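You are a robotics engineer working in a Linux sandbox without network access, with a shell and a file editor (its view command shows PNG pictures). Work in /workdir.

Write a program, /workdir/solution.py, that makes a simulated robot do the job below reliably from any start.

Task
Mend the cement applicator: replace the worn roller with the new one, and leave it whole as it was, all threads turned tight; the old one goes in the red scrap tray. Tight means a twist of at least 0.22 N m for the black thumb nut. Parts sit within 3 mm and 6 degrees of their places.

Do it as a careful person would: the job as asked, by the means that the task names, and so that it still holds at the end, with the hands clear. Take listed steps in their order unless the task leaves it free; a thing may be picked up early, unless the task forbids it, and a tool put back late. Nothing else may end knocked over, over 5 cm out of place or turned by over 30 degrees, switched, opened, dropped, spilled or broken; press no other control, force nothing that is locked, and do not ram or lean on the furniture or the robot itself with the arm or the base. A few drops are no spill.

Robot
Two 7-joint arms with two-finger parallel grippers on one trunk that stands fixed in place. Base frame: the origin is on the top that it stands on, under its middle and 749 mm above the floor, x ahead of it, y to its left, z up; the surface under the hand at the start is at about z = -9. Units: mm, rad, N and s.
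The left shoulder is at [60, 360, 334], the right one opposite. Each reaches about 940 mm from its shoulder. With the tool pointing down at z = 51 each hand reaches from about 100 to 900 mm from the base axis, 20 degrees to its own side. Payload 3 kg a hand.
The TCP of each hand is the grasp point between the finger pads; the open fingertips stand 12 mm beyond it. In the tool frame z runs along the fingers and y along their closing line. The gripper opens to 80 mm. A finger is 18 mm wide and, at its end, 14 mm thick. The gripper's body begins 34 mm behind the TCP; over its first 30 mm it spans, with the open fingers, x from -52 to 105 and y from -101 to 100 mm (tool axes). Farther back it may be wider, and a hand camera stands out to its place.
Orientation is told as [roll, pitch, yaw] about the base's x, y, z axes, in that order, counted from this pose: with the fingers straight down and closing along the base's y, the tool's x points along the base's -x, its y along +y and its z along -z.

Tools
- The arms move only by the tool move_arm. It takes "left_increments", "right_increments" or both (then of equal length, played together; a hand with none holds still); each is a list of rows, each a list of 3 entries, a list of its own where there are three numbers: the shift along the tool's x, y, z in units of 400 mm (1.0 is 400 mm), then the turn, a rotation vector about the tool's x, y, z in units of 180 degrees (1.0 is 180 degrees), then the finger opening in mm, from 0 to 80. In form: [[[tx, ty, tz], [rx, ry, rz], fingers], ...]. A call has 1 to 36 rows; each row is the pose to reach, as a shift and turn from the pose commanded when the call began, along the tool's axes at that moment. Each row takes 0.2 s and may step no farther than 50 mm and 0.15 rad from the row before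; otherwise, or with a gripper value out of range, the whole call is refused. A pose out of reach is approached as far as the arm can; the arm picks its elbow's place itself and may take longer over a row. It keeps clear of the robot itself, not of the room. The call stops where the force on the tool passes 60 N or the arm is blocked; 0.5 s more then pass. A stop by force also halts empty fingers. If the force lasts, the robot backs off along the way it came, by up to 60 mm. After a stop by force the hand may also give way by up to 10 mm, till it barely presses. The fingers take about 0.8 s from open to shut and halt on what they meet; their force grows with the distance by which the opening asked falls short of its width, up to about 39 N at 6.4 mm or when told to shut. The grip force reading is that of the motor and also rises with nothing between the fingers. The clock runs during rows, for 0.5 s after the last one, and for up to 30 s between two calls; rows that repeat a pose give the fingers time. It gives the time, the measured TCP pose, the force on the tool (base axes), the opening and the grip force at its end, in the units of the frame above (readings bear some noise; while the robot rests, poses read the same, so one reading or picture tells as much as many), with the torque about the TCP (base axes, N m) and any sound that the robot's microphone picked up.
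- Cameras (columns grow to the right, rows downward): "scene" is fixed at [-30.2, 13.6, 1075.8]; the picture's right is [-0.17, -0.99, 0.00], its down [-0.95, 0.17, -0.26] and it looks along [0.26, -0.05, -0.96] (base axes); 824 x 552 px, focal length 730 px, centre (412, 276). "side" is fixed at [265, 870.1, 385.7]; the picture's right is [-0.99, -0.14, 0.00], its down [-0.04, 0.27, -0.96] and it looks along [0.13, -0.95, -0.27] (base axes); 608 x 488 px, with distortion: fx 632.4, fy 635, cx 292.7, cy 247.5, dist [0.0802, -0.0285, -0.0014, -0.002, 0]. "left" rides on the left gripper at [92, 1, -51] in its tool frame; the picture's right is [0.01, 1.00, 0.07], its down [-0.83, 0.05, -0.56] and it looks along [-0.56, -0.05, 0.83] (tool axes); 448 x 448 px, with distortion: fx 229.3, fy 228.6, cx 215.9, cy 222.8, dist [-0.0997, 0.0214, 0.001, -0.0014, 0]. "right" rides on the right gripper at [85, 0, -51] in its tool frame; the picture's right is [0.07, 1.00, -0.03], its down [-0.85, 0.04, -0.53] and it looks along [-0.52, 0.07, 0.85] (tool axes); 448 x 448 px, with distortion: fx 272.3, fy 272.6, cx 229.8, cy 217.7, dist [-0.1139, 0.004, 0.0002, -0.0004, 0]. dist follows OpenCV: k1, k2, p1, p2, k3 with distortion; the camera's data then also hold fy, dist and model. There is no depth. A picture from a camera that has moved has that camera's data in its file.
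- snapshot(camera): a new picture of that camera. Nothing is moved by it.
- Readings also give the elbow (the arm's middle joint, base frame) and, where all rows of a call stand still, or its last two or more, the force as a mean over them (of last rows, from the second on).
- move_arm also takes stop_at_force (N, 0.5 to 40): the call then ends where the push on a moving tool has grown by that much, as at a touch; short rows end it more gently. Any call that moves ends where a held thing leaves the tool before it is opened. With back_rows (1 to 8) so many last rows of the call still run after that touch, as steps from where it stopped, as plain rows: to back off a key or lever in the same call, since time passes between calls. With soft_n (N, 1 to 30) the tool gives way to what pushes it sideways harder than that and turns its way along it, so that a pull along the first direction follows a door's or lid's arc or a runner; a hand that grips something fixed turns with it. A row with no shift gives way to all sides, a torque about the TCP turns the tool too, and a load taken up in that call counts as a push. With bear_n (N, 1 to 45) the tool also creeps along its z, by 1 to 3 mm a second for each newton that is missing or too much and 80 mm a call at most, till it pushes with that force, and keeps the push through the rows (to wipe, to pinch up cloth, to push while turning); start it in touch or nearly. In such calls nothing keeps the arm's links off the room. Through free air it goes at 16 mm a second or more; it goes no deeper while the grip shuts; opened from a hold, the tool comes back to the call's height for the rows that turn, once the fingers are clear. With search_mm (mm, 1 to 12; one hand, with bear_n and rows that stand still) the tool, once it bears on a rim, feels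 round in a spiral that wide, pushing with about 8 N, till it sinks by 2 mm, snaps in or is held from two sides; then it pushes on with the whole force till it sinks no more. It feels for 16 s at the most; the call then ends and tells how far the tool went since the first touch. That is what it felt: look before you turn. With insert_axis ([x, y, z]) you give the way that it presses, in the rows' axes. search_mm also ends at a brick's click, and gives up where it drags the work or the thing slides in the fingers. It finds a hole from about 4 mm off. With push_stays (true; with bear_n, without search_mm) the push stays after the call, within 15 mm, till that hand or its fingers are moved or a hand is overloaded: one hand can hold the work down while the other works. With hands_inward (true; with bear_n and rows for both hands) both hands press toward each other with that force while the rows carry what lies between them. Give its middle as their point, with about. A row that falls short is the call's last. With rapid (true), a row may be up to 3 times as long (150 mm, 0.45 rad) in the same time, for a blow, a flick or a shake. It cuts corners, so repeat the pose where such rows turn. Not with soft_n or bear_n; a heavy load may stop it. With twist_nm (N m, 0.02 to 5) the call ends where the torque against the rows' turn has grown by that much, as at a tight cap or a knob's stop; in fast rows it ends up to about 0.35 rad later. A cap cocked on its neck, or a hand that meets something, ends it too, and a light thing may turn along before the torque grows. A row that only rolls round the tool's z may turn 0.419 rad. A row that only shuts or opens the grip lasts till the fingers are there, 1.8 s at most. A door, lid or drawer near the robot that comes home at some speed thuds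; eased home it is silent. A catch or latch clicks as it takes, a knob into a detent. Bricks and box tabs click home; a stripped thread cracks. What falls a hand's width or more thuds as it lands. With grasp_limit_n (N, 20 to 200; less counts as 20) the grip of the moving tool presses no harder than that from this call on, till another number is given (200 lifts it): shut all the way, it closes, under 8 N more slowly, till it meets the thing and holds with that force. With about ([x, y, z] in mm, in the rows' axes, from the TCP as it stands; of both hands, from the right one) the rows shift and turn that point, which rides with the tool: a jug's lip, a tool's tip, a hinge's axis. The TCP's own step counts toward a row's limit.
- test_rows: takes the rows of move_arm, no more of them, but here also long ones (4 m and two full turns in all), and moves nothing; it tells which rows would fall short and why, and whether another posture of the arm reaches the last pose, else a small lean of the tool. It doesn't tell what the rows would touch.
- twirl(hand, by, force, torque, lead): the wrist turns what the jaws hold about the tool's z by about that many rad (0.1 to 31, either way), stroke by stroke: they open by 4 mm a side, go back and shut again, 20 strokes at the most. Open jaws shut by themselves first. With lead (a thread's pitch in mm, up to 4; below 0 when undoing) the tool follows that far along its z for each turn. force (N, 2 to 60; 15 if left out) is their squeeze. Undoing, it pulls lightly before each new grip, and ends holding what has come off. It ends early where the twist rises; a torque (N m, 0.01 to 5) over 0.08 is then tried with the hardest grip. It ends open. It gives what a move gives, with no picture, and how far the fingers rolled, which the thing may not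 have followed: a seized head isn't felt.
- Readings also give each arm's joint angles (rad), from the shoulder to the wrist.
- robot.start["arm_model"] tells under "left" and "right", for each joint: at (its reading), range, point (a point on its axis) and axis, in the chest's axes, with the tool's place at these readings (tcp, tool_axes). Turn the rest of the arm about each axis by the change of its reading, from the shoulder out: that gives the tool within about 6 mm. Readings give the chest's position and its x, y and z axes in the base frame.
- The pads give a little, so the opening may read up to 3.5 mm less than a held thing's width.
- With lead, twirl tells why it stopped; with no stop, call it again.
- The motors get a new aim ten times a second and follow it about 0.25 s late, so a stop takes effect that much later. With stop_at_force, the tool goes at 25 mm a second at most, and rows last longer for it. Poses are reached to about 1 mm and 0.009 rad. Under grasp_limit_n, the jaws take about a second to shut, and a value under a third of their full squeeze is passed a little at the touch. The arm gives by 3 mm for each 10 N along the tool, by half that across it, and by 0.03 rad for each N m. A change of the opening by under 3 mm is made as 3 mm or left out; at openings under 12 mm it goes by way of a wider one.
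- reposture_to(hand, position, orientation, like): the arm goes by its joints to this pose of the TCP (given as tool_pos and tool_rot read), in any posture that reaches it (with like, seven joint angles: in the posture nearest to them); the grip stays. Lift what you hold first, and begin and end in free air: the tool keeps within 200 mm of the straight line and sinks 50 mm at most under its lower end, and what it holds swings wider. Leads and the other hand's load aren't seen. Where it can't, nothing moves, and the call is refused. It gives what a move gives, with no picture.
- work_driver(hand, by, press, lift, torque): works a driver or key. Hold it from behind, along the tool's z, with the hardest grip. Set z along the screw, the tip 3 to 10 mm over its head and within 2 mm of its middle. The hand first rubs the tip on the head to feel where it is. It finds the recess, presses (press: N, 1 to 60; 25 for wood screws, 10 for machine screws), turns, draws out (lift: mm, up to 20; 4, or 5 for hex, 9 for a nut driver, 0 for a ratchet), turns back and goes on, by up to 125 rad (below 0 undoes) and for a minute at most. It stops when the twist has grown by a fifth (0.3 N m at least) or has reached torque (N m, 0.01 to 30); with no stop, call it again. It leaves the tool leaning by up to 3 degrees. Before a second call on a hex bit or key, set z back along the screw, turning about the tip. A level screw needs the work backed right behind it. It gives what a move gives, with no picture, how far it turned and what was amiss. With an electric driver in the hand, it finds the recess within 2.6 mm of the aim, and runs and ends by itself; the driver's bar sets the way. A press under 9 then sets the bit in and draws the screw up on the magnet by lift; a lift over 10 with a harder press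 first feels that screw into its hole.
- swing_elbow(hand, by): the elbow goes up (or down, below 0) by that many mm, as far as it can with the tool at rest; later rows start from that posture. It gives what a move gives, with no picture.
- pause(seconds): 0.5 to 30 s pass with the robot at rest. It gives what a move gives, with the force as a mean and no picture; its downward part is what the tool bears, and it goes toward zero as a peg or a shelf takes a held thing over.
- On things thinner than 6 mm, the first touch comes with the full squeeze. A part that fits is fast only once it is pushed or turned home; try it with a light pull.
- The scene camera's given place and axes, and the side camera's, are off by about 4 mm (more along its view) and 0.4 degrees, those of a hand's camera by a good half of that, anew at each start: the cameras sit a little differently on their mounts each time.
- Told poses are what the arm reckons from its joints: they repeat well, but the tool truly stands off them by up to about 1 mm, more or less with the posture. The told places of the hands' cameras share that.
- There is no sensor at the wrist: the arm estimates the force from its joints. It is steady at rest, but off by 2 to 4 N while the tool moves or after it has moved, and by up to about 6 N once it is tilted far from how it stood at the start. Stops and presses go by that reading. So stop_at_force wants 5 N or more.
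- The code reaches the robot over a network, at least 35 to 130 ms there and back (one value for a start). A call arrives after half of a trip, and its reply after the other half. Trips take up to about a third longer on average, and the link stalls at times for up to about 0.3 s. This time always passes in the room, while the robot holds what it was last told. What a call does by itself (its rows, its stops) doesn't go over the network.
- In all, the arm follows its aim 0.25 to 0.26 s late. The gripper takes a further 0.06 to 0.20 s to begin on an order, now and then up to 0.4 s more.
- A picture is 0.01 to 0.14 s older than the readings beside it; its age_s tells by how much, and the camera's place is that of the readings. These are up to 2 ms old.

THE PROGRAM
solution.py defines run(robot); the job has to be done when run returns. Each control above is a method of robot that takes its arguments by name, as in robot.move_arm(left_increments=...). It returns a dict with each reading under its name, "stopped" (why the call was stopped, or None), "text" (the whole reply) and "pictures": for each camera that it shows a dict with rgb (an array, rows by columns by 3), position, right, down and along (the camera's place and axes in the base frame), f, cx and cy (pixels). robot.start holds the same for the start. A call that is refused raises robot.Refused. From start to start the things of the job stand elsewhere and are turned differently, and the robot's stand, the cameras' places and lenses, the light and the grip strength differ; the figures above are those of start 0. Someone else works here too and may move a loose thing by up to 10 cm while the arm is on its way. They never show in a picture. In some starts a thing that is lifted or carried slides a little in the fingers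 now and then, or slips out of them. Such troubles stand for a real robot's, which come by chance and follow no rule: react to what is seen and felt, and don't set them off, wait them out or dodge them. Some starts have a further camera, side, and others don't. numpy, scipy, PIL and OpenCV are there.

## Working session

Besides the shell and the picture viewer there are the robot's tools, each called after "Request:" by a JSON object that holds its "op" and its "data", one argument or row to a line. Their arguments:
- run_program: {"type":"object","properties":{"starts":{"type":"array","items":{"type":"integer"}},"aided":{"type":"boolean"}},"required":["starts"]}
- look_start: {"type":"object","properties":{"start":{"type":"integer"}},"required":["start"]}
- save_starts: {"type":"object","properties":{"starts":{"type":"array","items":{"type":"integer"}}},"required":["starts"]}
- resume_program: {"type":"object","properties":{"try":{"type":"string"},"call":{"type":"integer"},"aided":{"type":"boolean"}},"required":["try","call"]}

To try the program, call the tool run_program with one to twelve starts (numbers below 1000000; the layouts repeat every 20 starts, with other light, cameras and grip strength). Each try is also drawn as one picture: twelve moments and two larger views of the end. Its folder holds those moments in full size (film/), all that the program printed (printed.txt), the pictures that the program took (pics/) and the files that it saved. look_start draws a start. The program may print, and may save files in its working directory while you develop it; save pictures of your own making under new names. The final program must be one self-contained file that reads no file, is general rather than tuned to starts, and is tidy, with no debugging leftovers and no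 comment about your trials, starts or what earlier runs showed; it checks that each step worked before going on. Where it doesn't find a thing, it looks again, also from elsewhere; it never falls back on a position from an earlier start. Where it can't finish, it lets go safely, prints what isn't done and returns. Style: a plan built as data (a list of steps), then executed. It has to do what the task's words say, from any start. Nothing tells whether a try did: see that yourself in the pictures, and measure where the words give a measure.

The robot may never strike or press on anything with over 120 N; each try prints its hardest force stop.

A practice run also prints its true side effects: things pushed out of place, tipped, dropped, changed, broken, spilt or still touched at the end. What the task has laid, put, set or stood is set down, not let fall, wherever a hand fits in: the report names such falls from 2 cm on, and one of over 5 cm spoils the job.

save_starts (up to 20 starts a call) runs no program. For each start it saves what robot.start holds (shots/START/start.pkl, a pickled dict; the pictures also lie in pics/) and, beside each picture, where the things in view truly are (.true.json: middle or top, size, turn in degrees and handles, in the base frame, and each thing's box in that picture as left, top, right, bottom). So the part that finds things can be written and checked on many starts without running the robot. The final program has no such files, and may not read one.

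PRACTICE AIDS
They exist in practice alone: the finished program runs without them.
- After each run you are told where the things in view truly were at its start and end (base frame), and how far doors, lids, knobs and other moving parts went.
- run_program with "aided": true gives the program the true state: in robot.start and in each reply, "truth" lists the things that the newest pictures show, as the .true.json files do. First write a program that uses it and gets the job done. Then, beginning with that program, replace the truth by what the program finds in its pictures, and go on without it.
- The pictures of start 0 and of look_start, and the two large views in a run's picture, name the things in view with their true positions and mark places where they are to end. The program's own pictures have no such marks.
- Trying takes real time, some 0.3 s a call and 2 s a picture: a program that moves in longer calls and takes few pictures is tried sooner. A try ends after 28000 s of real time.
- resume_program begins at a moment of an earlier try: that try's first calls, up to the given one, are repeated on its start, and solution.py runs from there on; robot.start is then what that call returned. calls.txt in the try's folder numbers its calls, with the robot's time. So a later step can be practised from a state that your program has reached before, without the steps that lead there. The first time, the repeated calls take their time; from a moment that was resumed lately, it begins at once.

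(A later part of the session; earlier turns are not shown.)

```bash
cd /workdir && cat src/c_w_parts.py
```

```text
# ---------------------------------------------------------------- parts

NUT_GRIP = 6.5          # height of the grasp point over a nut's middle
NUT_TRAVEL = 8.5        # how far a nut on its stud's tip is over its seat


class Part:
    """A part: its looks, the hand that suits it, its seat in the applicator, and where it is."""

    def __init__(self, name, shape, colour, hand, seat):
        self.name, self.shape, self.colour, self.hand, self.seat = name, shape, colour, hand, seat
        self.coloured = shape[:1] if shape is ROLLER else shape
        self.pose = None        # where it last lay, in the base frame, with the applicator's scale
        self.in_hand = None     # in the tool's frame, while it is held
        self.state = "lost"     # "lost", "loose", "held", "seated" or "threaded"
        self.last_hand = hand   # the hand that last set out for it
        self.bad_grasps = []    # the grasps tried in vain since it was last held

    def corners(self, pose):
        return apply(pose, np.vstack([prism.corners for prism in self.shape]))

    def skin(self):
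        return apply(self.pose, np.vstack([prism.points[::3] for prism in self.shape]))

    def width(self, in_hand):
        return np.ptp(self.corners(in_hand)[:, 1])

    def resting(self, attitude, point):
        """The pose in that attitude with the middle over the point and the lowest corner at it."""
        attitude = shift(*-place_of(attitude)) @ attitude
        return shift(*point) @ shift(z=-self.corners(attitude)[:, 2].min()) @ attitude


def make_parts():
    axle = shift(z=AXLE_Z) @ turn(z=math.pi / 2)
    parts = [Part("worn roller", ROLLER, "orange", "right", axle),
             Part("new roller", ROLLER, "blue", "left", axle)]
    for name, side in SIDE.items():
        y = side * BEARING_Y
        parts.append(Part(f"{name} cap", CAP, "orange", name, shift(0, y, CAP_TOP - 6.7)))
        parts.append(Part(f"{name} nut", NUT, "black", name, shift(STUD_X, y, CAP_TOP + 9.6)))
    return {part.name: part for part in parts}


def rigid(pose):
    return pose @ resize(1 / length(pose[:3, 0]))


def moved(pose, six):
    """The pose shifted, and turned about its own origin, along the axes it is given in."""
    return shift(*place_of(pose)) @ nudge(six) @ shift(*-place_of(pose)) @ pose


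def level(part, pose, up=(0, 0, 1)):
    """Of the poses in which the part looks the same, that with its z most nearly `up`."""
    _, y, z = np.asarray(up) @ pose[:3, :3]
    if part.shape is ROLLER:
        return pose @ turn(x=math.atan2(-y, z))
    return pose @ turn(x=math.pi) if part.shape is CAP and z < 0 else pose


def apart(part, first, second):
    """Distance and angle between two poses of a part, leaving out turns that do not show."""
    cosines = np.sum(rigid(first)[:3, :3] * rigid(second)[:3, :3], axis=0)
    cosine = (cosines[2] if part.shape is NUT else
              abs(cosines[0]) if part.shape is ROLLER else np.abs(cosines).min())
    return length(place_of(first) - place_of(second)), math.acos(np.clip(cosine, -1, 1))


def tilt_of(part, pose):
    """How far the part is from lying the way it does on the applicator."""
    return math.acos(np.clip(rigid(level(part, pose))[2, 2], -1, 1))


def is_held_flatwise(part, in_hand):
    """Whether the part is a cap that the fingers hold by its top and bottom."""
    return part.shape is CAP and abs(in_hand[1, 2]) > abs(in_hand[1, 1])


def as_gripped(part, in_hand):
    """The part's pose in the hand once the closing fingers have centred and squared it."""
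    axes = rigid(in_hand)[:3, :3]
    x, y, z = axes[1]
    across = ((x, y, 0) if part.shape is NUT else (0, y, z) if part.shape is ROLLER else
              (0, y, 0) if abs(y) > abs(z) else (0, 0, z))
    return moved(in_hand, [0, -in_hand[1, 3], 0, *np.cross(axes @ across, (0, 1, 0))])


FREE = (8, 8, 8, 0.2, 0.2, 0.2)
LYING = (4, 4, 0.05, 0.001, 0.001, 0.1)
GRIPPED = (3, 1, 3, 0.002, 0.1, 0.01)
ON_STUD = (0.1, 0.1, 4, 0.001, 0.001, 0.001)


def fit_part(views, part, guess, spread, others, axes=np.eye(4)):
    """The part's pose near the guess, and a mark from 0 to 1 for how well it shows there.
    `spread` tells how far it may be shifted and turned along `axes`."""
    def posed(six):
        return axes @ moved(inverse(axes) @ guess, six)

    six, support = fit_edges(views, lambda six: [(part.shape, posed(six))], spread, others)
    pose = posed(six)
    inner = apply(pose, part.shape[0].points[::7] * [0.8, 0.7, 0.7])
    shown = np.concatenate([values[seen] for values, seen in
                            (view.sample(view.mask(part.colour), inner, others) for view in views)])
    return pose, support * min(1.0, 2.0 * shown.sum() / max(len(shown), 1))


def attitudes_of(part):
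    """A choice of the ways in which the part may lie, lean or stand."""
    if part.shape is NUT:
        return [np.eye(4), turn(y=math.pi)] + [turn(z=k * math.pi / 4) @ turn(y=tilt)
                                               for tilt in (0.9, 1.57, 2.2) for k in range(8)]
    pitches, rolls = (((0, 0.2, 0.45), (0,)) if part.shape is ROLLER else
                      ((0, 0.35, 0.7, 1.1, 1.57), (0, 0.8, 1.57, -0.8)))
    return [turn(z=k * math.pi / 12) @ turn(y=pitch) @ turn(x=roll) for pitch in pitches
            for roll in rolls for k in range(12 if pitch in (0, 1.57) else 24)]


def likely_places(clues, part, frame, others):
    """The points over the bench where the clues show something, the likeliest first."""
    cells = 121, 209, 19
    points = block([-20, -624, frame[2, 3] + 4], cells, 6.0)
    filled = ndimage.gaussian_filter(agreement(clues, points, others).reshape(cells),
                                     3.0 if part.shape is ROLLER else 1.5, mode="constant")
    peaks = np.flatnonzero((filled == ndimage.maximum_filter(filled, (11, 11, 37))) & (filled > 0.05))
    return sorted(points[peaks], key=lambda point: length(point - place_of(frame)) / 300
                  - math.log(filled[tuple(np.rint((point - points[0]) / 6).astype(int))]))


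def rough_poses(clues, part, point, frame, others):
    """The poses near the point in which the part best fills what the clues show."""
    size, reach, cells = resize(length(frame[:3, 0])), length(part.shape[0].corners[0]), 64
    pitch = (1.6 * reach + 25) / (cells / 2)
    points = block(point - pitch * cells / 2, [cells] * 3, pitch)
    filled = agreement(clues, points, others) * (points[:, 2] > frame[2, 3])
    filled = filled.reshape([cells] * 3)
    gaps = np.min([prism.gap_to(points - point) for prism in part.coloured], axis=0)
    inside, shell = (np.random.default_rng(0).permutation(points[chosen] - point)[:120]
                     for chosen in (gaps < -1, np.abs(gaps - 2 * pitch) < pitch))
    thick = ndimage.gaussian_filter(filled, 1.5).ravel()
    thick *= np.linalg.norm(points - point, axis=1) < 0.6 * reach + 20
    middles = points[np.argsort(-thick)[:1500:3]]
    found = []
    for attitude in attitudes_of(part):
        def share(probes):
            there = (middles[:, None] + apply(attitude @ size, probes) - points[0]) / pitch
            return filled[tuple(np.clip(np.rint(there).astype(int), 0, cells - 1).T)].mean(axis=0)

        scores = share(inside) - share(shell)
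        found.append((scores.max(), shift(*middles[scores.argmax()]) @ attitude @ size))
    return [pose for _, pose in sorted(found, key=lambda entry: -entry[0])[:26]]


def overlap(clues, part, pose):
    """From 0 to 1, how well the part's outline matches the patches of the clues."""
    body, shares = [(part.coloured, pose)], []
    for view, mask in clues:
        outline = view.silhouette(body, 0)
        patch = mask & view.silhouette(body, 10)
        shares.append(np.sum(outline & patch) / max(np.sum(outline | patch), 1))
    return np.mean(shares)


def come_to_rest(part, pose, floor):
    """The pose made to lie or stand quite square on the bench, if it nearly does; else None."""
    upright = rigid(level(part, pose))[:3, :3]
    axis = upright[:, np.abs(upright[2]).argmax()]
    squared = moved(pose, [0, 0, 0, *np.cross(axis, [0, 0, np.sign(axis[2])])])
    rested = part.resting(squared, (*pose[:2, 3], floor))
    return rested if abs(axis[2]) > 0.98 and abs(rested[2, 3] - pose[2, 3]) < 4 else None


def fit_fallen(clues, part, guesses, floor, others):
    """(pose, mark) of a part that may lie any way up or lean on something, the likeliest first."""
    def best_of(guesses, spread=FREE, bonus=0.0):
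        for guess in guesses:
            pose, mark = fit_part([view for view, _ in clues], part, guess, spread, others)
            fits.append((mark + overlap(clues, part, pose) + bonus, pose, mark))
        fits.sort(key=lambda fit: -fit[0])
        return [pose for _, pose, _ in fits[:4]]

    fits = []
    best = best_of(guesses)
    for jump in (9, 5):
        guesses = [shift(*way) @ pose for pose in best[::3] for way in jump * np.r_[np.eye(3), -np.eye(3)]]
        if part.shape is NUT:
            guesses += [pose @ shift(z=7) @ turn(x=math.pi) for pose in best]
        best = best_of(guesses + best)
    rested = [come_to_rest(part, pose, floor) for pose in best]
    best_of([pose for pose in rested if pose is not None], LYING, 0.07)
    return [(pose, mark) for _, pose, mark in fits]


def applicator_sightings(view, parts):
    """Rough frames of whatever looks like the assembled applicator, the likeliest first."""
    fitted = [part for part in parts.values() if part.name != "new roller"]
    layouts = {"orange": view.from_above(view.mask("orange"), 65),
               "black": view.from_above(view.mask("black"), 88)}
    turns = [turn(z=yaw) @ resize(scale)
             for yaw in np.arange(-0.7, 0.71, 0.05) for scale in (0.94, 1.0, 1.06)]
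    scores = np.array([
        sum(likeness(layout, [(part.shape[:1], frame @ part.seat) for part in fitted
                              if part.colour == colour], 48) for colour, layout in layouts.items())
        for frame in turns])
    found = []
    for score, layer, (x, y, _) in peaks_of(scores, 0.5)[:4]:
        guess = shift(x, y, -4) @ turns[layer]

        def frame_of(values):
            return guess @ shift(*values[:3]) @ turn(z=values[3]) @ resize(1 + values[4])

        values, support = fit_edges(
            [view], lambda values: [(FRAME[:1], frame_of(values))]
            + [(part.shape, frame_of(values) @ part.seat) for part in fitted],
            (6, 6, 0.5, 0.05, 0.04), [(FRAME[1:], guess)])
        found.append((score * support, frame_of(values)))
    return sorted(found, key=lambda sighting: -sighting[0])


def fit_applicator(views, parts, guess, eye_spread):
    """Fit the assembled applicator and the camera's seat on the hand to the views.
    Gives the frame, the camera's correction, the parts' poses and the edges' support."""
    def solution(values):
        frame = guess @ shift(*values[6:9]) @ turn(z=values[9]) @ resize(1 + values[10])
        play = {"left nut": shift(z=values[11]), "right nut": shift(z=values[12]),
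                "worn roller": shift(values[13], values[14]),
                "left cap": np.eye(4), "right cap": np.eye(4)}
        return frame, nudge(values[:6]), {name: frame @ parts[name].seat @ play[name]
                                          for name in play}

    def model(values):
        _, eye, poses = solution(values)
        for view in views:
            view.pose = view.told @ eye
        return [(parts[name].shape[:1], pose) for name, pose in poses.items()]

    spread = [eye_spread] * 3 + [eye_spread / 600] * 3 + [5, 5, 5, 0.03, 0.03, 1, 1, 1, 0.5]
    values, support = fit_edges(views, model, spread, [(FRAME[1:3], guess)],
                                reaches=(12, 10, 8, 6, 5, 4, 3, 2.5, 2, 1.5, 1.5))
    return *solution(values), support


def tray_in(view, floor):
    """The tray's frame (x along it, at the rim) and its half sizes, or None if it is not seen."""
    rim = floor + TRAY_RIM
    layout = cv2.morphologyEx(view.from_above(view.mask("red"), rim).astype(np.uint8),
                              cv2.MORPH_OPEN, np.ones((3, 3)))
    labels, count = ndimage.label(layout)
    if not count:
        return None
    cells = MAP[labels == 1 + np.bincount(labels.ravel())[1:].argmax()]
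    (x, y), sizes, degrees = cv2.minAreaRect(cells[:, :2].astype(np.float32))
    if min(sizes) < 60:
        return None
    yaw = math.radians(degrees + (90 if sizes[1] > sizes[0] else 0))
    return shift(x, y, rim) @ turn(z=yaw), np.array([max(sizes), min(sizes)]) / 2


def leaflet_in(views, frame):
    """The pose of the leaflet's foot, a long bright edge beyond the applicator, and its support."""
    layout = np.zeros(MAP.shape[:2], np.float32)
    for view in views:
        light = view.from_above(view.rgb.mean(axis=2), frame[2, 3])
        rise = np.roll(light, -2, axis=0) / (np.roll(light, 2, axis=0) + 1)
        layout[(rise > 1.13) & (rise < 1.9) & (MAP[..., 0] > frame[0, 3] + 40)] = 1
    yaws = np.arange(-0.6, 0.61, 0.02)
    lines = [outline_from_above([([box(0, 1, -210, 210, 0, 1)], turn(z=yaw))], 90) for yaw in yaws]
    peaks = peaks_of(np.array([cv2.filter2D(layout, -1, line / line.sum()) for line in lines]), 0.3)
    best = None, 0.0
    for (_, layer, (x, y, _)), along in itertools.product(peaks[:4], range(-60, 61, 20)):
        def pose_of(values):
            return (shift(x, y, frame[2, 3]) @ turn(z=yaws[layer] + values[2])
                    @ shift(values[0], along + values[1]) @ resize(1 + values[3]))

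        values, support = fit_edges(views, lambda values: [(SHEET, pose_of(values))],
                                    (5, 20, 0.02, 0.06), reaches=(14, 10, 7, 4, 2.5, 1.5))
        if support > best[1]:
            best = pose_of(values), support
    return best


def tin_in(views, floor, others):
    """The pose of the tin, which shows by little but its round rim, and its support."""
    layout = np.mean([view.from_above(~(view.mask("smooth") | view.silhouette(others, 4)), floor + 128)
                      for view in views], axis=0)
    rim = cv2.circle(np.zeros((51, 51), np.float32), (25, 25), round(56 / CELL), 1, 2)
    lid = cv2.circle(np.zeros((51, 51), np.float32), (25, 25), round(36 / CELL), 1, -1)
    roundness = cv2.filter2D(layout, -1, rim / rim.sum() - lid / lid.sum())
    best = None, 0.0
    for _, _, (x, y, _) in peaks_of(roundness[None], 0.1)[:8]:
        def pose_of(values):
            return shift(x + values[0], y + values[1], floor) @ np.diag([*1 + values[[2, 2, 3]], 1])

        values, support = fit_edges(views, lambda values: [(TIN, pose_of(values))],
                                    (8, 8, 0.04, 0.04), reaches=(10, 8, 6, 4, 2.5, 1.5))
        if support > best[1] and gap_between([[x, y, floor + 20]], others) > 60:
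            best = pose_of(values), support
    return best


PITCHES = (-0.37, 0.9)  # how far the hand can lean at the bench, towards its camera and away
LEANS = (0, 0.15, -0.15, 0.3, -0.3, 0.42, -0.42)


def unrest(part, pose):
    """How far the part is from lying right, if it is let go in this pose."""
    tilt = tilt_of(part, pose)
    return 6 * tilt if tilt < 0.45 else 5 + abs(tilt - 1.3) if tilt < 1.92 else 12 - tilt


def ways_to_lay(part, in_hand):
    """(unrest, lean of the tool) for the ways to set down a part that is held like this."""
    if is_held_flatwise(part, in_hand):
        return [(awkward, turn(x=roll) @ lean) for roll in (0.5, -0.5)
                for awkward, lean in ways_to_lay(part, in_hand @ turn(x=math.pi / 2))]
    x, _, z = level(part, DOWN @ in_hand)[:3, 2]
    leans = [turn(y=pitch) @ DOWN for pitch in (np.clip(-math.atan2(x, z), *PITCHES), 0, *PITCHES)]
    ways = [(unrest(part, lean @ in_hand), lean) for lean in leans]
    return [way for way in ways if way[0] < min(other[0] for other in ways) + 0.3]


def cap_grasps(part, base, scale):
    """Across its width, best at an end; or across its thickness, to lay it down anew."""
    end = 19 * scale + 10.5
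    across_width = [(base @ turn(x=side), 6.7 * scale + 1.5, place)
                    for side in (0, math.pi) for place in ((0, end), (1, -end), (2, 0))]
    across_thickness = [(base @ turn(x=side * math.pi / 2), 11.85 * scale + 4, place)
                        for side in (1, -1) for place in ((4, 0), (5, 25), (5, -25))]
    for (face, high, (awkward, along)), yaw, pitch, roll in itertools.product(
            across_width + across_thickness, (0, math.pi), (*LEANS, 0.8, -0.8, 1.2, -1.2),
            (0, 0.25, -0.25, 0.5, -0.5)):
        yield (awkward + 2 * abs(pitch) + 3 * abs(roll), face @ turn(z=yaw) @ shift(along)
               @ turn(x=roll) @ turn(y=pitch) @ shift(z=high + 2 * bool(pitch or roll)) @ DOWN)


def nut_grasps(part, base, scale):
    """Across its head, best over the middle."""
    x, y, z = apply(part.pose, [0, 0, 3.5])
    z = max(z + NUT_GRIP - 3.5 * scale, part.corners(part.pose)[:, 2].min() + 15.5)
    slant = math.atan2(base[1, 2], base[0, 2])
    for k, pitch, (aside, higher) in itertools.product(
            range(12), (0, 0.2, -0.2, 0.45, 0.7, *PITCHES), ((0, 0), (0, 5), (6, 3), (-6, 3))):
        tool = tool_pose((x, y, z + abs(pitch)), slant + k * math.pi / 6, pitch)
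        askew = abs(tool[:3, 1] @ base[:3, 2])
        if askew < 0.55:
            yield 8 * askew + 0.3 * (abs(aside) + higher), tool @ shift(aside, 0, -higher)


def grasps_of(part):
    """(awkwardness, tool pose) for the ways to take the part where it is."""
    base, scale = rigid(level(part, part.pose)), length(part.pose[:3, 0])
    if part.shape is ROLLER:
        for yaw, along, roll, pitch, high in itertools.product(
                (0, math.pi), (0, 15, -15, 30, -30, 44, -44), LEANS, LEANS, (4, 8)):
            yield (abs(along) / 60 + 2 * abs(roll) + 3 * abs(pitch) + (high - 4) / 12,
                   base @ turn(z=yaw) @ shift(along * scale) @ turn(x=roll) @ turn(y=pitch)
                   @ shift(z=high) @ DOWN)
        return
    for awkward, tool in (cap_grasps if part.shape is CAP else nut_grasps)(part, base, scale):
        if tool[2, 2] < -0.55:
            ways = ways_to_lay(part, as_gripped(part, inverse(tool) @ part.pose))
            yield awkward + min(way[0] for way in ways) + 2 * math.acos(min(-tool[2, 2], 1)), tool


def touches_of(part):
    """(awkwardness, tool pose) for the ways to put the shut fingertips on top of the part."""
    skin = part.skin()
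    for along in (0,) if part.shape is NUT else (0, 15, -15, 30, -30):
        x, y, _ = apply(part.pose, [along, 0, 0])
        top = skin[np.hypot(skin[:, 0] - x, skin[:, 1] - y) < 16, 2].max()
        for k, pitch in itertools.product(range(12), (0, 0.3, -0.3, 0.6, 0.9)):
            tool = tool_pose((x, y, top + 8 * abs(pitch)), k * math.pi / 6, pitch)
            yield 3 * abs(pitch) + abs(along) / 15, tool @ shift(z=-12)


def ways_out(part, bodies, clutter, shoulders):
    """Level shifts that would give the part room, and the fingers round it; the best first."""
    skin, ways = part.skin(), []
    halo = np.vstack([skin[::4] + [x, y, 0] for x, y in circle(18, 6)])
    hands = [apply(tool, gripper_sweep(round(part.width(inverse(tool) @ part.pose)) + 13)[::4])
             for _, tool in sorted(grasps_of(part), key=lambda grasp: grasp[0])[:40:4]]
    touching = min(gap_between(skin, bodies), 0)
    for angle in np.arange(0, math.tau, math.pi / 12):
        if part.shape is ROLLER and abs(math.sin(angle)) > 0.3:
            continue
        direction, toil, stops = turn(z=heading_of(part.pose) + angle)[:3, 0], 0.0, []
        for way in np.outer(np.arange(8, 130, 8), direction):
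            gap = gap_between(skin + way, bodies)
            if gap < touching - 2.5:
                break
            toil += 0.25 + 5 * clutter.count(skin + way) / len(skin)
            room = min(gap, 40) / 8 + min(max(gap_between(hand + way, bodies) for hand in hands), 8)
            reach = min(length((place_of(part.pose) + way)[:2] - place) for place in shoulders)
            stops.append((toil - room + 10 * clutter.count(halo + way) / len(halo)
                          + max(260 - reach, reach - 550, 0) / 15, way))
        if stops[2:]:
            ways.append(min(stops[2:], key=lambda stop: stop[0]))
    return [way for _, way in sorted(ways, key=lambda stop: stop[0])]


def turns_alike(part):
    """The turns about the upright after which the part sits just as well."""
    count = 12 if part.shape is NUT else 2
    return [turn(z=2 * math.pi * k / count) for k in range(count)]
```

```bash
cd /workdir && cat src/d_arm.py
```

```text
# ---------------------------------------------------------------- arms

CROSSING = 115.0            # least height of the fingers on their way across the bench
LEAD = 1.25 / math.tau      # of the studs' thread, for each radian
STROKE = 4 * math.pi / 3    # one turn of the wrist on a nut
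ON, OFF = 1, -1             # the ways to turn a nut


class Arm:
    """One arm: moves to poses in the base frame, and keeps its newest readings."""

    WRIST_MIDDLE = -0.785

    def __init__(self, robot, name):
        self.robot, self.name, self.side = robot, name, SIDE[name]
        self.reply = robot.start
        self.shoulder = np.array([60.0, 360.0 * self.side])
        self.aim = self.pose
        self.opening = 80.0
        self.holding = None     # the part in the fingers
        self.parked = False
        self.obstacles = []     # the tall bodies that its routes keep clear of
        self.spots = []         # bare places on the bench to set things down
        self.overviews = []     # the views that those were found in
        self.eye = np.eye(4)    # the hand camera's true pose in its told one
        self.tint = None        # the bench's colour in that camera
        self.frame = None       # the applicator as this arm finds it

    def read(self, what):
        return self.reply[f"{self.name}_{what}"]

    @property
    def pose(self):
        pose = shift(*self.read("tool_pos"))
        pose[:3, :3] = Rotation.from_euler("xyz", self.read("tool_rot")).as_matrix()
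        return pose @ DOWN

    @property
    def width(self):
        return self.read("gripper_width")

    def polar(self, pose):
        """A pose as reach, bearing and height from the shoulder, wrist angle and lean."""
        dx, dy = pose[:2, 3] - self.shoulder
        bearing = math.atan2(dy, dx)
        _, _, qz, qw = Rotation.from_matrix((pose @ DOWN)[:3, :3]).as_quat()
        yaw = 2 * math.atan2(qz, qw)
        wrist = wrap(self.side * (yaw - bearing) - self.WRIST_MIDDLE) + self.WRIST_MIDDLE
        lean = rotation_of(turn(z=-yaw) @ pose @ DOWN)
        return np.array([math.hypot(dx, dy), bearing, pose[2, 3], wrist, *lean])

    def from_polar(self, values):
        reach, bearing, height, wrist = values[:4]
        x, y = self.shoulder + reach * np.array([math.cos(bearing), math.sin(bearing)])
        return shift(x, y, height) @ turn(z=bearing + self.side * wrist) @ turn(*values[4:]) @ DOWN

    def strain(self, pose):
        """How ill a pose suits the arm; infinite where it plainly cannot be reached."""
        wrist = self.polar(pose)[3]
        span = length(apply(pose, [0, 0, -207]) - [*self.shoulder, 334])
        if abs(wrist - self.WRIST_MIDDLE) > 2.75 or not 235 < span < 790:
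            return math.inf
        return 0.08 * wrist ** 2 + max(0.0, 300 - span) / 25

    def line(self, start, goal, pace):
        """Poses along a straight line, `pace` mm apart."""
        way = inverse(start) @ goal
        six = np.r_[place_of(way), rotation_of(way)]
        count = max(1, math.ceil(length(six[:3]) / pace), math.ceil(length(six[3:]) / 0.1))
        return [start @ nudge(six * k / count) for k in range(1, count + 1)]

    def arc(self, start, goal):
        """Poses that swing round the shoulder, keep the wrist in its range and ease in and out."""
        first, last = self.polar(start), self.polar(goal)
        change = last - first
        far = length([change[0], change[1] * max(first[0], last[0]), change[2]])
        angle = abs(change[1] + self.side * change[3]) + length(change[4:])
        count = max(1, math.ceil(far / 28), math.ceil(angle / 0.09))
        shares = (1 - np.cos(np.linspace(0, math.pi, count + 1)[1:])) / 2
        return [self.from_polar(first + share * change) for share in shares]

    def rows(self, poses):
        rows, rotation = [], np.zeros(3)
        for step in (inverse(self.aim) @ pose for pose in poses):
            short_way = rotation_of(step) / math.pi
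            long_way = short_way * (1 - 2 / max(length(short_way), 1e-9))
            rotation = min(short_way, long_way, key=lambda way: length(way - rotation))
            rows.append([(place_of(step) / 400).tolist(), rotation.tolist(), float(self.opening)])
        return {f"{self.name}_increments": rows}

    def follow(self, poses, **options):
        """Go through the poses; gives the reason if the move was stopped."""
        while poses:
            batch, poses = poses[:36], poses[36:]
            self.reply = self.robot.move_arm(**self.rows(batch), **options)
            stopped, lag = self.reply["stopped"] or "", inverse(batch[-1]) @ self.pose
            short = length(place_of(lag)) > 4 or length(rotation_of(lag)) > 0.05
            self.aim = self.pose if short or stopped else batch[-1]
            if self.holding and ("left the tool" in stopped or self.width < 8):
                part, self.holding = self.holding, None
                part.state = "lost"
                raise Trouble(f"the {part.name} slipped out of the fingers")
            if stopped:
                return stopped
            if short and poses:
                poses = self.line(self.aim, poses[0], 25) + poses[1:]
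        return ""

    def glide(self, poses):
        """Go through free air."""
        stopped = self.follow(poses + poses[-1:])
        if stopped:
            self.follow([self.aim] * 4)
            raise Trouble(f"the {self.name} arm was stopped: {stopped}")

    def over(self, pose, height):
        """A pose over the given one, at `height` or more and clear of the arm's own foot."""
        values = self.polar(pose)
        values[0], values[2] = max(values[0], 320.0), max(values[2], height)
        return self.from_polar(values)

    def is_clear(self, poses):
        points = gripper_skin(80)[::3]
        if self.holding:
            points = np.vstack([points, self.holding.corners(self.holding.in_hand)])
        swept = np.vstack([apply(pose, points) for pose in poses])
        return gap_between(swept, self.obstacles) > 15

    def route(self, goal, height):
        for height in np.arange(height, 430, 12):
            up, over = self.over(self.aim, height), self.over(goal, height)
            crossing = self.arc(up, over)
            if self.is_clear(crossing):
                break
        return self.arc(self.aim, up) + crossing + self.arc(over, goal)

    def travel(self, goal, height=CROSSING):
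        """Rise to `height`, or as much higher as it takes, cross over and come down on the goal."""
        self.parked, self.aim = False, self.pose
        if not self.holding:
            self.untwist()
        self.glide(self.route(goal, height))

    def untwist(self):
        """If the upper arm has wound itself up, unwind it high over the bench; gives whether."""
        joints = self.read("joint angles")
        if abs(joints[2]) < 1.3:
            return False
        bearing = self.polar(self.aim)[1]
        self.glide(self.route(self.from_polar([420, bearing, 420, 0, 0, 0, 0]), CROSSING))
        try:
            self.reply = self.robot.reposture_to(
                hand=self.name, position=self.read("tool_pos"), orientation=self.read("tool_rot"),
                like=[-self.side * bearing, -0.4, 0, 2.2, 0, 1.3, 0])
        except self.robot.Refused:
            return False
        self.aim = self.pose
        return True

    def reaches(self, hover, goal):
        poses = self.route(hover, CROSSING)
        poses = poses[::-max(3, len(poses) // 30 + 1)][::-1] + self.line(hover, goal, 40)
        return "fall short" not in self.robot.test_rows(**self.rows(poses))["text"]

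    def settle(self, goal):
        """Go straight to the goal, and take out what the joints leave over."""
        self.glide(self.line(self.aim, goal, 15))
        for _ in range(2):
            left_over = inverse(self.pose) @ goal
            distance, angle = length(place_of(left_over)), length(rotation_of(left_over))
            if distance > 6 or angle > 0.06:
                raise Trouble(f"the {self.name} arm does not get there")
            if distance < 0.35 and angle < 0.005:
                break
            self.glide([self.aim @ left_over])
            self.aim = goal

    def feel(self, goal, near, pace=3.0, force=6.0):
        """Go straight for the goal until something is touched; gives whether it came that near."""
        left = length(place_of(goal) - place_of(self.pose))
        for _ in range(4):
            stopped = self.follow(self.line(self.aim, goal, pace), stop_at_force=force)
            before, left = left, length(place_of(goal) - place_of(self.pose))
            if not stopped or left < near or before - left < 0.7:
                break
            pace = min(pace, 1.0)
        return left < near or not stopped and left < 5

    def rise(self, height):
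        self.glide(self.line(self.aim, shift(z=height) @ self.aim, 12))

    def set_jaws(self, opening):
        self.opening = min(opening, 80.0)
        self.follow([self.aim] * 3)

    def let_go(self, wider):
        self.holding = None
        self.set_jaws(self.width + wider)

    def stroke_yaw(self, point, way):
        """The yaw from which a stroke that way round keeps to the middle of the wrist's range."""
        bearing = self.polar(tool_pose(point, 0))[1]
        return bearing + self.side * self.WRIST_MIDDLE + way * STROKE / 2

    def screw(self, angle, pace, about=None, **options):
        """Turn the hand along an upright thread; gives the reason if it was stopped."""
        axis = tool_pose(place_of(self.aim) if about is None else about, 0)
        angles = np.linspace(0, angle, math.ceil(abs(angle) / pace) + 1)[1:]
        return self.follow([axis @ turn(z=part) @ shift(z=part * LEAD) @ inverse(axis) @ self.aim
                            for part in angles], **options)

    def roll_to(self, goal):
        """Stand the hand on the goal's axis, and roll it there the way that the wrist allows."""
        angle = self.side * (self.polar(self.aim) - self.polar(goal))[3]
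        upright = goal @ turn(z=-angle)
        if length((upright - self.aim) @ [10, 10, 10, 1]) > 1:
            self.glide(self.line(self.aim, upright, 3))
        self.glide([self.aim @ turn(z=part) for part in np.linspace(0, angle, 15)])

    def look(self):
        picture = self.robot.snapshot(camera=self.name)["pictures"][self.name]
        view = View(picture, self.eye, gripper(self.pose, self.width), self.tint)
        self.tint = view.tint
        return view

    def look_from(self, pose):
        """Go to the pose, or as far over it as it takes to be clear, and look."""
        while not self.is_clear([pose]):
            pose = shift(z=15) @ pose
        self.opening = 0.0 if self.holding else 80.0
        self.travel(pose)
        return self.look()

    def park(self):
        if not self.parked:
            self.travel(tool_pose((330, 620 * self.side, 330), 0), CROSSING if self.obstacles else 400)
            self.parked = True
```

```bash
cd /workdir && sed -n 1,360p src/e_job.py
```

```text
# ---------------------------------------------------------------- the job

OVERVIEWS = ((440, 380), (430, 130), (400, -60))    # for the left hand; mirrored for the right
CLOSE_VIEWS = (                                     # x, y, z, yaw and pitch over the applicator
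    (20, 0, 215, 0, 0.5), (15, -74, 135, 0, 0), (15, 74, 135, 0, 0), (0, 0, 190, -0.8, 0),
    (0, -10, 200, -1.57, 0.4), (0, 60, 140, -1.57, 0), (0, 0, 185, -2.4, 0), (0, 50, 150, -3.1, 0))
SEEN = 0.5              # least mark at which a part counts as seen where it is expected
FOUND = 0.7             # and anywhere else
HOME = 1.3              # how far over its seat a part may seem to be and still count as on it
TWISTS = (0.42,) * 6 + (0.33,) * 3      # N m asked of a nut; less at last, for pads that slip


class Repair:
    """What is known of the bench, and the steps that the plan is made of."""

    def __init__(self, robot):
        self.robot = robot
        self.arms = {name: Arm(robot, name) for name in HANDS}
        self.parts = make_parts()
        self.frame = None
        self.tray = None
        self.furniture = {}

    @property
    def scale(self):
        return length(self.frame[:3, 0])

    @property
    def floor(self):
        return self.frame[2, 3]

    def other(self, arm):
        return next(other for other in self.arms.values() if other is not arm)

    def use(self, hand):
        """The arm, with the other one out of its way."""
        arm = self.arms[hand]
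        self.other(arm).park()
        return arm

    def neighbours(self, part):
        return [(other.shape, other.pose) for other in self.parts.values()
                if other is not part and other.state not in ("lost", "held")]

    def bodies_round(self, part):
        return [(FRAME, self.frame), *self.neighbours(part), *self.furniture.values()]

    def screens_round(self, part):
        return [body for body in self.bodies_round(part) if body[0] is not LEAFLET]

    # ------------------------------------------------------------ looking

    def overview(self, arm, x, y):
        return arm.look_from(tool_pose((x, y * arm.side, 400), 0, 0.55))

    def views_over(self, arm, point):
        """Three views from above, from either side of the point and from beyond it."""
        reach, bearing = arm.polar(tool_pose(point, 0))[:2]
        views = []
        for farther, sideways in ((20, -75), (110, 0), (20, 75)):
            out = np.clip(reach + farther, 310 + farther / 2, 720)
            views.append(arm.look_from(
                arm.from_polar([out, bearing + sideways / out, 220, 0, 0, 0.5, 0])))
        return views

    def views_beside(self, arm, point):
        """Three close, slanting views from round the point."""
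        reach, bearing, height = arm.polar(tool_pose(point, 0))[:3]
        return [arm.look_from(arm.from_polar([max(reach, 290), bearing, height + 100, wrist, 0, 0, 0]))
                for wrist in (1.2, -0.5, -2.2)]

    def is_possible(self, part, pose):
        """Whether the part could lie there: not in another's place, the frame or the bench."""
        half = 90 if part.shape is ROLLER else 0
        spine = apply(pose, grid(-half, half, 0, 0, 5)) + [0, 0, 10]
        return (gap_between(spine, [(FRAME, self.frame)]) > -2
                and part.corners(pose)[:, 2].min() > self.floor - 5
                and all(length(place_of(pose - body)) > 12 for _, body in self.neighbours(part)))

    def clue(self, view, part, earlier=None):
        """The view with the pixels that may show the part, going by colour and by change."""
        alike = [(other.shape, other.pose) for other in self.parts.values()
                 if other is not part and other.colour == part.colour and other.state != "lost"]
        mask = view.mask(part.colour)
        if earlier:
            mask = mask & (view.changed_since(earlier) & ~view.silhouette(alike, 2)
                           | view.silhouette([(part.shape, part.pose)], 2))
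        return view, cv2.morphologyEx(np.uint8(mask), cv2.MORPH_CLOSE, np.ones((7, 7))) > 0

    def examine(self, arm, part, point, clues, least):
        """Look closely for the part near the point, any way up.  Gives the views if it is there."""
        over, others = self.views_over(arm, point), self.screens_round(part)
        views = over if part.shape is ROLLER else over[1:2] + self.views_beside(arm, point)
        close = [self.clue(view, part) for view in views]
        guesses = rough_poses(clues + close, part, point, self.frame, others)
        guesses += [pose for pose in (part.pose, self.frame @ part.seat)
                    if pose is not None and length(place_of(pose) - point) < 40]
        for pose, mark in fit_fallen(close, part, guesses, self.floor, others):
            if mark > least and self.is_possible(part, pose):
                part.pose, part.state = level(part, pose), "loose"
                return over + views[1:]
        return None

    def search(self, part):
        """Look all over the bench, first where it has changed.  Gives views of the part."""
        arms = sorted(self.arms.values(), key=lambda arm: arm.name != part.last_hand)
        for by_change, arm in itertools.product((True, False), arms):
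            if by_change and not arm.overviews:
                continue
            wide = [self.overview(self.use(arm.name), x, y) for x, y in OVERVIEWS]
            clues = [self.clue(view, part, arm.overviews[k] if by_change else None)
                     for k, view in enumerate(wide)]
            for point in likely_places(clues, part, self.frame, self.bodies_round(part))[:3]:
                views = self.examine(arm, part, point, clues, SEEN if by_change else FOUND)
                if views:
                    return views + wide
        raise Trouble(f"the {part.name} is nowhere to be seen")

    def locate(self, part):
        """Find a loose part: where it was last, else anywhere on the bench.  Gives views of it."""
        if part.state == "loose":
            arm = self.use("left" if part.pose[1, 3] > 0 else "right")
            views = self.views_over(arm, place_of(part.pose))
            pose, mark = fit_part(views, part, part.pose, LYING, self.screens_round(part))
            if mark > (SEEN if part.shape is ROLLER else FOUND):
                part.pose = pose
                return views
        part.state = "lost"
        return self.search(part)

    def confirm(self, arm, part, within, least=SEEN):
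        """Measure the part again from where the hand is; it has to be where it was."""
        pose, mark = fit_part([arm.look()], part, part.pose, LYING, self.screens_round(part))
        if mark < least or apart(part, pose, part.pose)[0] > within:
            part.state = "lost" if part.state == "loose" else part.state
            raise Trouble(f"the {part.name} is not where it was")
        part.pose = pose

    def measure_in_hand(self, arm):
        """Find how the held part sits in the fingers now; gives whether it could be made out."""
        part, view, tool = arm.holding, arm.look(), arm.pose
        slides = itertools.product((0, 5, -5, 10, -10), (0, 5, -5), (0, 0.2, -0.2, 0.45, -0.45))
        best, best_mark = None, 0.0
        for x, z, pitch in sorted(slides, key=lambda slide: length(np.multiply(slide, (1, 1, 25)))):
            guess = tool @ shift(x, 0, z) @ turn(y=pitch) @ part.in_hand
            pose, mark = fit_part([view], part, guess, GRIPPED, (), tool)
            if mark > best_mark + 0.03:
                best, best_mark = pose, mark
            if best_mark > 0.76:
                break
        if best_mark < 0.45:
            arm.follow([arm.aim])
            return False
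        part.in_hand = inverse(tool) @ best
        return True

    def find_tray(self, arm):
        for x, y in OVERVIEWS[1::-1] if arm.name == "right" else ((400, -200), (400, -60)):
            rough = tray_in(self.overview(arm, x, y), self.floor)
            if rough:
                self.tray = tray_in(self.overview(arm, rough[0][0, 3] + 90,
                                                  rough[0][1, 3] * arm.side), self.floor)
                if self.tray:
                    self.furniture["tray"] = tray_walls(self.tray[1]), self.tray[0]
                    return
        raise Trouble("the scrap tray is nowhere to be seen")

    def tray_is_below(self, arm):
        """Whether the tray's rim shows beside the held roller just where it was measured."""
        view, (frame, halves) = arm.look(), self.tray
        held = [(ROLLER, arm.pose @ arm.holding.in_hand @ resize(1.1))]
        points = grid(-150, 150, -100, 100, 3)
        beyond = (np.abs(points[:, :2]) - halves).max(axis=1)
        red, seen = view.sample(view.mask("red"), apply(frame, points), held)
        inside, outside = (red[seen & (np.abs(beyond - band) < 6)] for band in (-12, 14))
        return inside.sum() > 0.7 * len(inside) and outside.sum() < 0.1 * len(outside)

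    def choose_spots(self, arm, part):
        """Find the arm some bare places for the part, near its seat and with room all round."""
        arm.overviews = [self.overview(arm, x, y) for x, y in OVERVIEWS]
        part.last_hand = arm.name
        bare = np.maximum(*(view.from_above(view.mask("bench"), self.floor)
                            for view in arm.overviews[:2]))
        bare = cv2.morphologyEx(bare, cv2.MORPH_CLOSE, np.ones((3, 3)))
        for shape, pose in arm.obstacles:
            cells = apply(inverse(pose), MAP.reshape(-1, 3) + [0, 0, self.floor + 5])
            bare *= shape[0].gap_to(cells).reshape(bare.shape) > (0 if shape is HULL else 30)
        room = ndimage.distance_transform_edt(bare) * CELL
        x, y = MAP[..., 0], MAP[..., 1]
        reach = np.linalg.norm(MAP[..., :2] - arm.shoulder, axis=2)
        cost = (np.linalg.norm(MAP - place_of(self.frame @ part.seat), axis=2)
                + 10 * np.maximum((115 if part.shape is ROLLER else 70) - room, 0)
                + 2 * np.maximum(100 - room, 0) + 3 * np.maximum(np.abs(y * arm.side - 190) - 210, 0)
                + 1e4 * ((reach < 320) | (reach > 600) | (x > 560) | (x < 160) | (np.abs(y) > 490)))
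        arm.spots = [place + [0, 0, self.floor]
                     for _, _, place in peaks_of(-cost[None], -cost.min() - 450)[:4]]

    # ------------------------------------------------------------ handling

    def best_pose(self, part, choices, hands, clutter=None, slide=None):
        """The least awkward (arm, tool pose) of the choices that is clear and in reach, or None.
        With a `slide`, the shut hand has to be clear all along that shift."""
        firm = self.screens_round(part) + [(STUDS, self.frame)]
        leaflet = [body for body in self.bodies_round(part) if body[0] is LEAFLET]
        ranked = []
        for awkward, tool in choices:
            if slide is None:
                in_hand = part.in_hand if part.state == "held" else inverse(tool) @ part.pose
                points = apply(tool, gripper_sweep(round(part.width(in_hand)) + 13))
            else:
                points = np.vstack([apply(tool, gripper_sweep(0)[::2]) + way
                                    for way in np.linspace(0, slide, 6)])
            gap = min(gap_between(points, firm), points[:, 2].min() - self.floor)
            to_leaflet = gap_between(points, leaflet)
            if min(gap, to_leaflet) < -0.8:
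                continue
            awkward += (0.3 * max(0.0, 4 - gap) + 0.1 * max(0.0, 25 - to_leaflet)
                        + (0.04 * clutter.count(points) if clutter else 0))
            awkward += sum(2 * math.exp(-length(place_of(miss)) / 15 - length(rotation_of(miss)))
                           for miss in (inverse(bad) @ tool for bad in part.bad_grasps))
            for rank, arm in enumerate(self.arms[hand] for hand in hands):
                strain = arm.strain(tool)
                if strain < math.inf:
                    ranked.append((awkward + strain + 0.6 * rank, arm.name, tool))
        for _, hand, tool in sorted(ranked, key=lambda choice: choice[0])[:120 if slide is None else 25]:
            arm = self.use(hand)
            hover = shift(z=70) @ tool if arm.holding else tool @ shift(z=-70)
            if arm.reaches(hover, tool) or arm.untwist() and arm.reaches(hover, tool):
                return arm, tool
        return None

    def draw_out(self, part, hands, clutter):
        """Slide a hemmed-in part into the open, with the fingertips on top; gives whether it could."""
        shoulders = [arm.shoulder for arm in self.arms.values()]
        for way in ways_out(part, self.bodies_round(part), clutter, shoulders)[:8]:
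            choice = self.best_pose(part, touches_of(part), hands, clutter, way)
            if choice:
                break
        else:
            return False
        arm, tool = choice
        arm.opening, part.state = 0.0, "lost"
        arm.travel(tool @ shift(z=-70))
        if arm.feel(shift(z=8) @ tool, 3):
            arm.feel(shift(z=-6) @ tool, 8, pace=1.5)
            arm.follow([arm.aim] * 3 + arm.line(arm.aim, shift(*way) @ arm.aim, 4),
                       bear_n=7, insert_axis=(-arm.aim[2, :3]).tolist(), stop_at_force=20)
        arm.feel(shift(z=10) @ arm.aim @ shift(z=-50), 5, pace=5, force=25)
        return True

    def choose_grasp(self, part, hand):
        """The (arm, tool pose) to take the part with, or None.  A loose part is drawn out first
        if there is no room for the fingers, or if they have failed twice."""
        if part.state == "seated":
            part.pose = self.arms[hand].frame @ part.seat
            return self.best_pose(part, grasps_of(part), (hand,))
        hands = sorted(HANDS, key=lambda name: name != hand)
        for draws in range(3):
            views = self.locate(part)
            clutter = Clutter(views, self.screens_round(part) + [(part.shape, part.pose)],
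                              place_of(part.pose), self.floor)
            choice = self.best_pose(part, grasps_of(part), hands, clutter)
            hemmed_in = not choice or not draws and len(part.bad_grasps) in (2, 4, 6)
            if draws == 2 or not hemmed_in or not self.draw_out(part, hands, clutter):
                return choice

    def pick(self, part, hand):
        """Take the part, by preference with that hand, and lift it clear."""
        choice = self.choose_grasp(part, hand)
        if not choice:
            raise Trouble(f"no grasp of the {part.name} is clear and in reach")
        arm, tool = choice
        part.bad_grasps.append(tool)
        self.choose_spots(arm, part)
        in_hand = inverse(tool) @ part.pose
        width = part.width(as_gripped(part, in_hand))
        arm.opening = part.width(in_hand) + 13
        arm.travel(tool @ shift(z=-70))
        before = part.pose
        self.confirm(arm, part, 6)
        tool = (shift(*place_of(part.pose - before)) @ tool if part.shape is NUT
                else part.pose @ inverse(in_hand))
        arm.settle(tool @ shift(z=-45))
        if arm.feel(tool, 2.0):
            arm.settle(tool)
        elif length(place_of(arm.pose - tool)) > 5:
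            raise Trouble(f"the hand met something on its way to the {part.name}")
        self.confirm(arm, part, 4, least=0.3)
        arm.set_jaws(0)
        if not -4.5 < arm.width - width < 1.5:
            arm.set_jaws(max(width, arm.width) + 13)
            raise Trouble(f"the fingers did not close on the {part.name} alone")
        self.take_up(arm, part)
        part.bad_grasps.clear()
        return arm

    def take_up(self, arm, part):
        """Lift the gripped part: a loose roller the way that the hand came, all else straight up."""
        backwards = part.shape is ROLLER and part.state == "loose"
        lifted = arm.aim @ shift(z=-40) if backwards else shift(z=35) @ arm.aim
        start, arm.holding, arm.opening, part.state = arm.aim, part, 0.0, "held"
        part.in_hand = as_gripped(part, level(part, inverse(arm.pose) @ part.pose, up=(0, 0, -1)))
        if not arm.feel(lifted, 25, force=35):
            arm.feel(start, 1, pace=1.5)
            arm.let_go(13)
            part.state = "threaded" if part.shape is NUT else "lost"
            raise Trouble(f"the {part.name} does not come up")
        if not self.measure_in_hand(arm):
            raise Trouble(f"the {part.name} cannot be made out in the fingers")

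    def fetch(self, part):
        """Take the part so that it can be fitted, laying it down to turn it where need be."""
        for _ in range(6):
            arm = self.pick(part, part.hand)
            lean, offset = tilt_of(part, DOWN @ part.in_hand), abs(part.in_hand[0, 3])
            if (lean < 0.07 and offset < 1.5 if part.shape is NUT else
                    lean < 0.35 and offset > 20 if part.shape is CAP else lean < 0.5):
                return arm
            self.set_down(arm)
        raise Trouble(f"the {part.name} will not sit right in the fingers")

    def carry(self, arm, goals, clearance, clutter=None):
        """Carry the held part over the handiest of the (awkwardness, pose) goals.  Gives it."""
        part = arm.holding
        choices = [(awkward, goal @ inverse(part.in_hand)) for awkward, goal in goals]
        choice = self.best_pose(part, choices, (arm.name,), clutter)
        if not choice:
            raise Trouble(f"no way to put the {part.name} down is clear and in reach")
        arm.travel(shift(z=clearance) @ choice[1])
        return choice[1] @ part.in_hand

    def bring_over(self, arm, goals, clearance):
        """Carry the held part over a goal, and line it up until the camera agrees.  Gives it."""
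        part, goal = arm.holding, self.carry(arm, goals, clearance + 15)
        tool = arm.aim
        for _ in range(5):
            if not self.measure_in_hand(arm):
                break
            hover = shift(z=clearance) @ goal @ inverse(part.in_hand)
            if length(rotation_of(inverse(tool) @ hover)) > 0.2:
                break
            if length(place_of(hover) - place_of(arm.aim)) < 1.0:
                return goal
            arm.settle(hover)
        raise Trouble(f"the {part.name} has shifted in the fingers")

    def lower(self, arm, goal):
        """Let the held part down until it bears; gives how far it then is over the goal."""
        tool = goal @ inverse(arm.holding.in_hand)
        arm.feel(shift(z=-5) @ tool, 5 + HOME, pace=1.5)
        return arm.pose[2, 3] - tool[2, 3]

    def release(self, arm):
        """Open the fingers and draw them away; a cap on its side is tipped over as they go."""
        part = arm.holding
        part.pose, part.state = arm.pose @ part.in_hand, "loose"
        if is_held_flatwise(part, part.in_hand):
            arm.let_go(5)
            leaning = -arm.aim[2, 1] * arm.aim[:3, 1] * [1, 1, 0]
            arm.glide(arm.line(arm.aim, shift(*leaning * 24 / length(leaning)) @ arm.aim, 3))
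```

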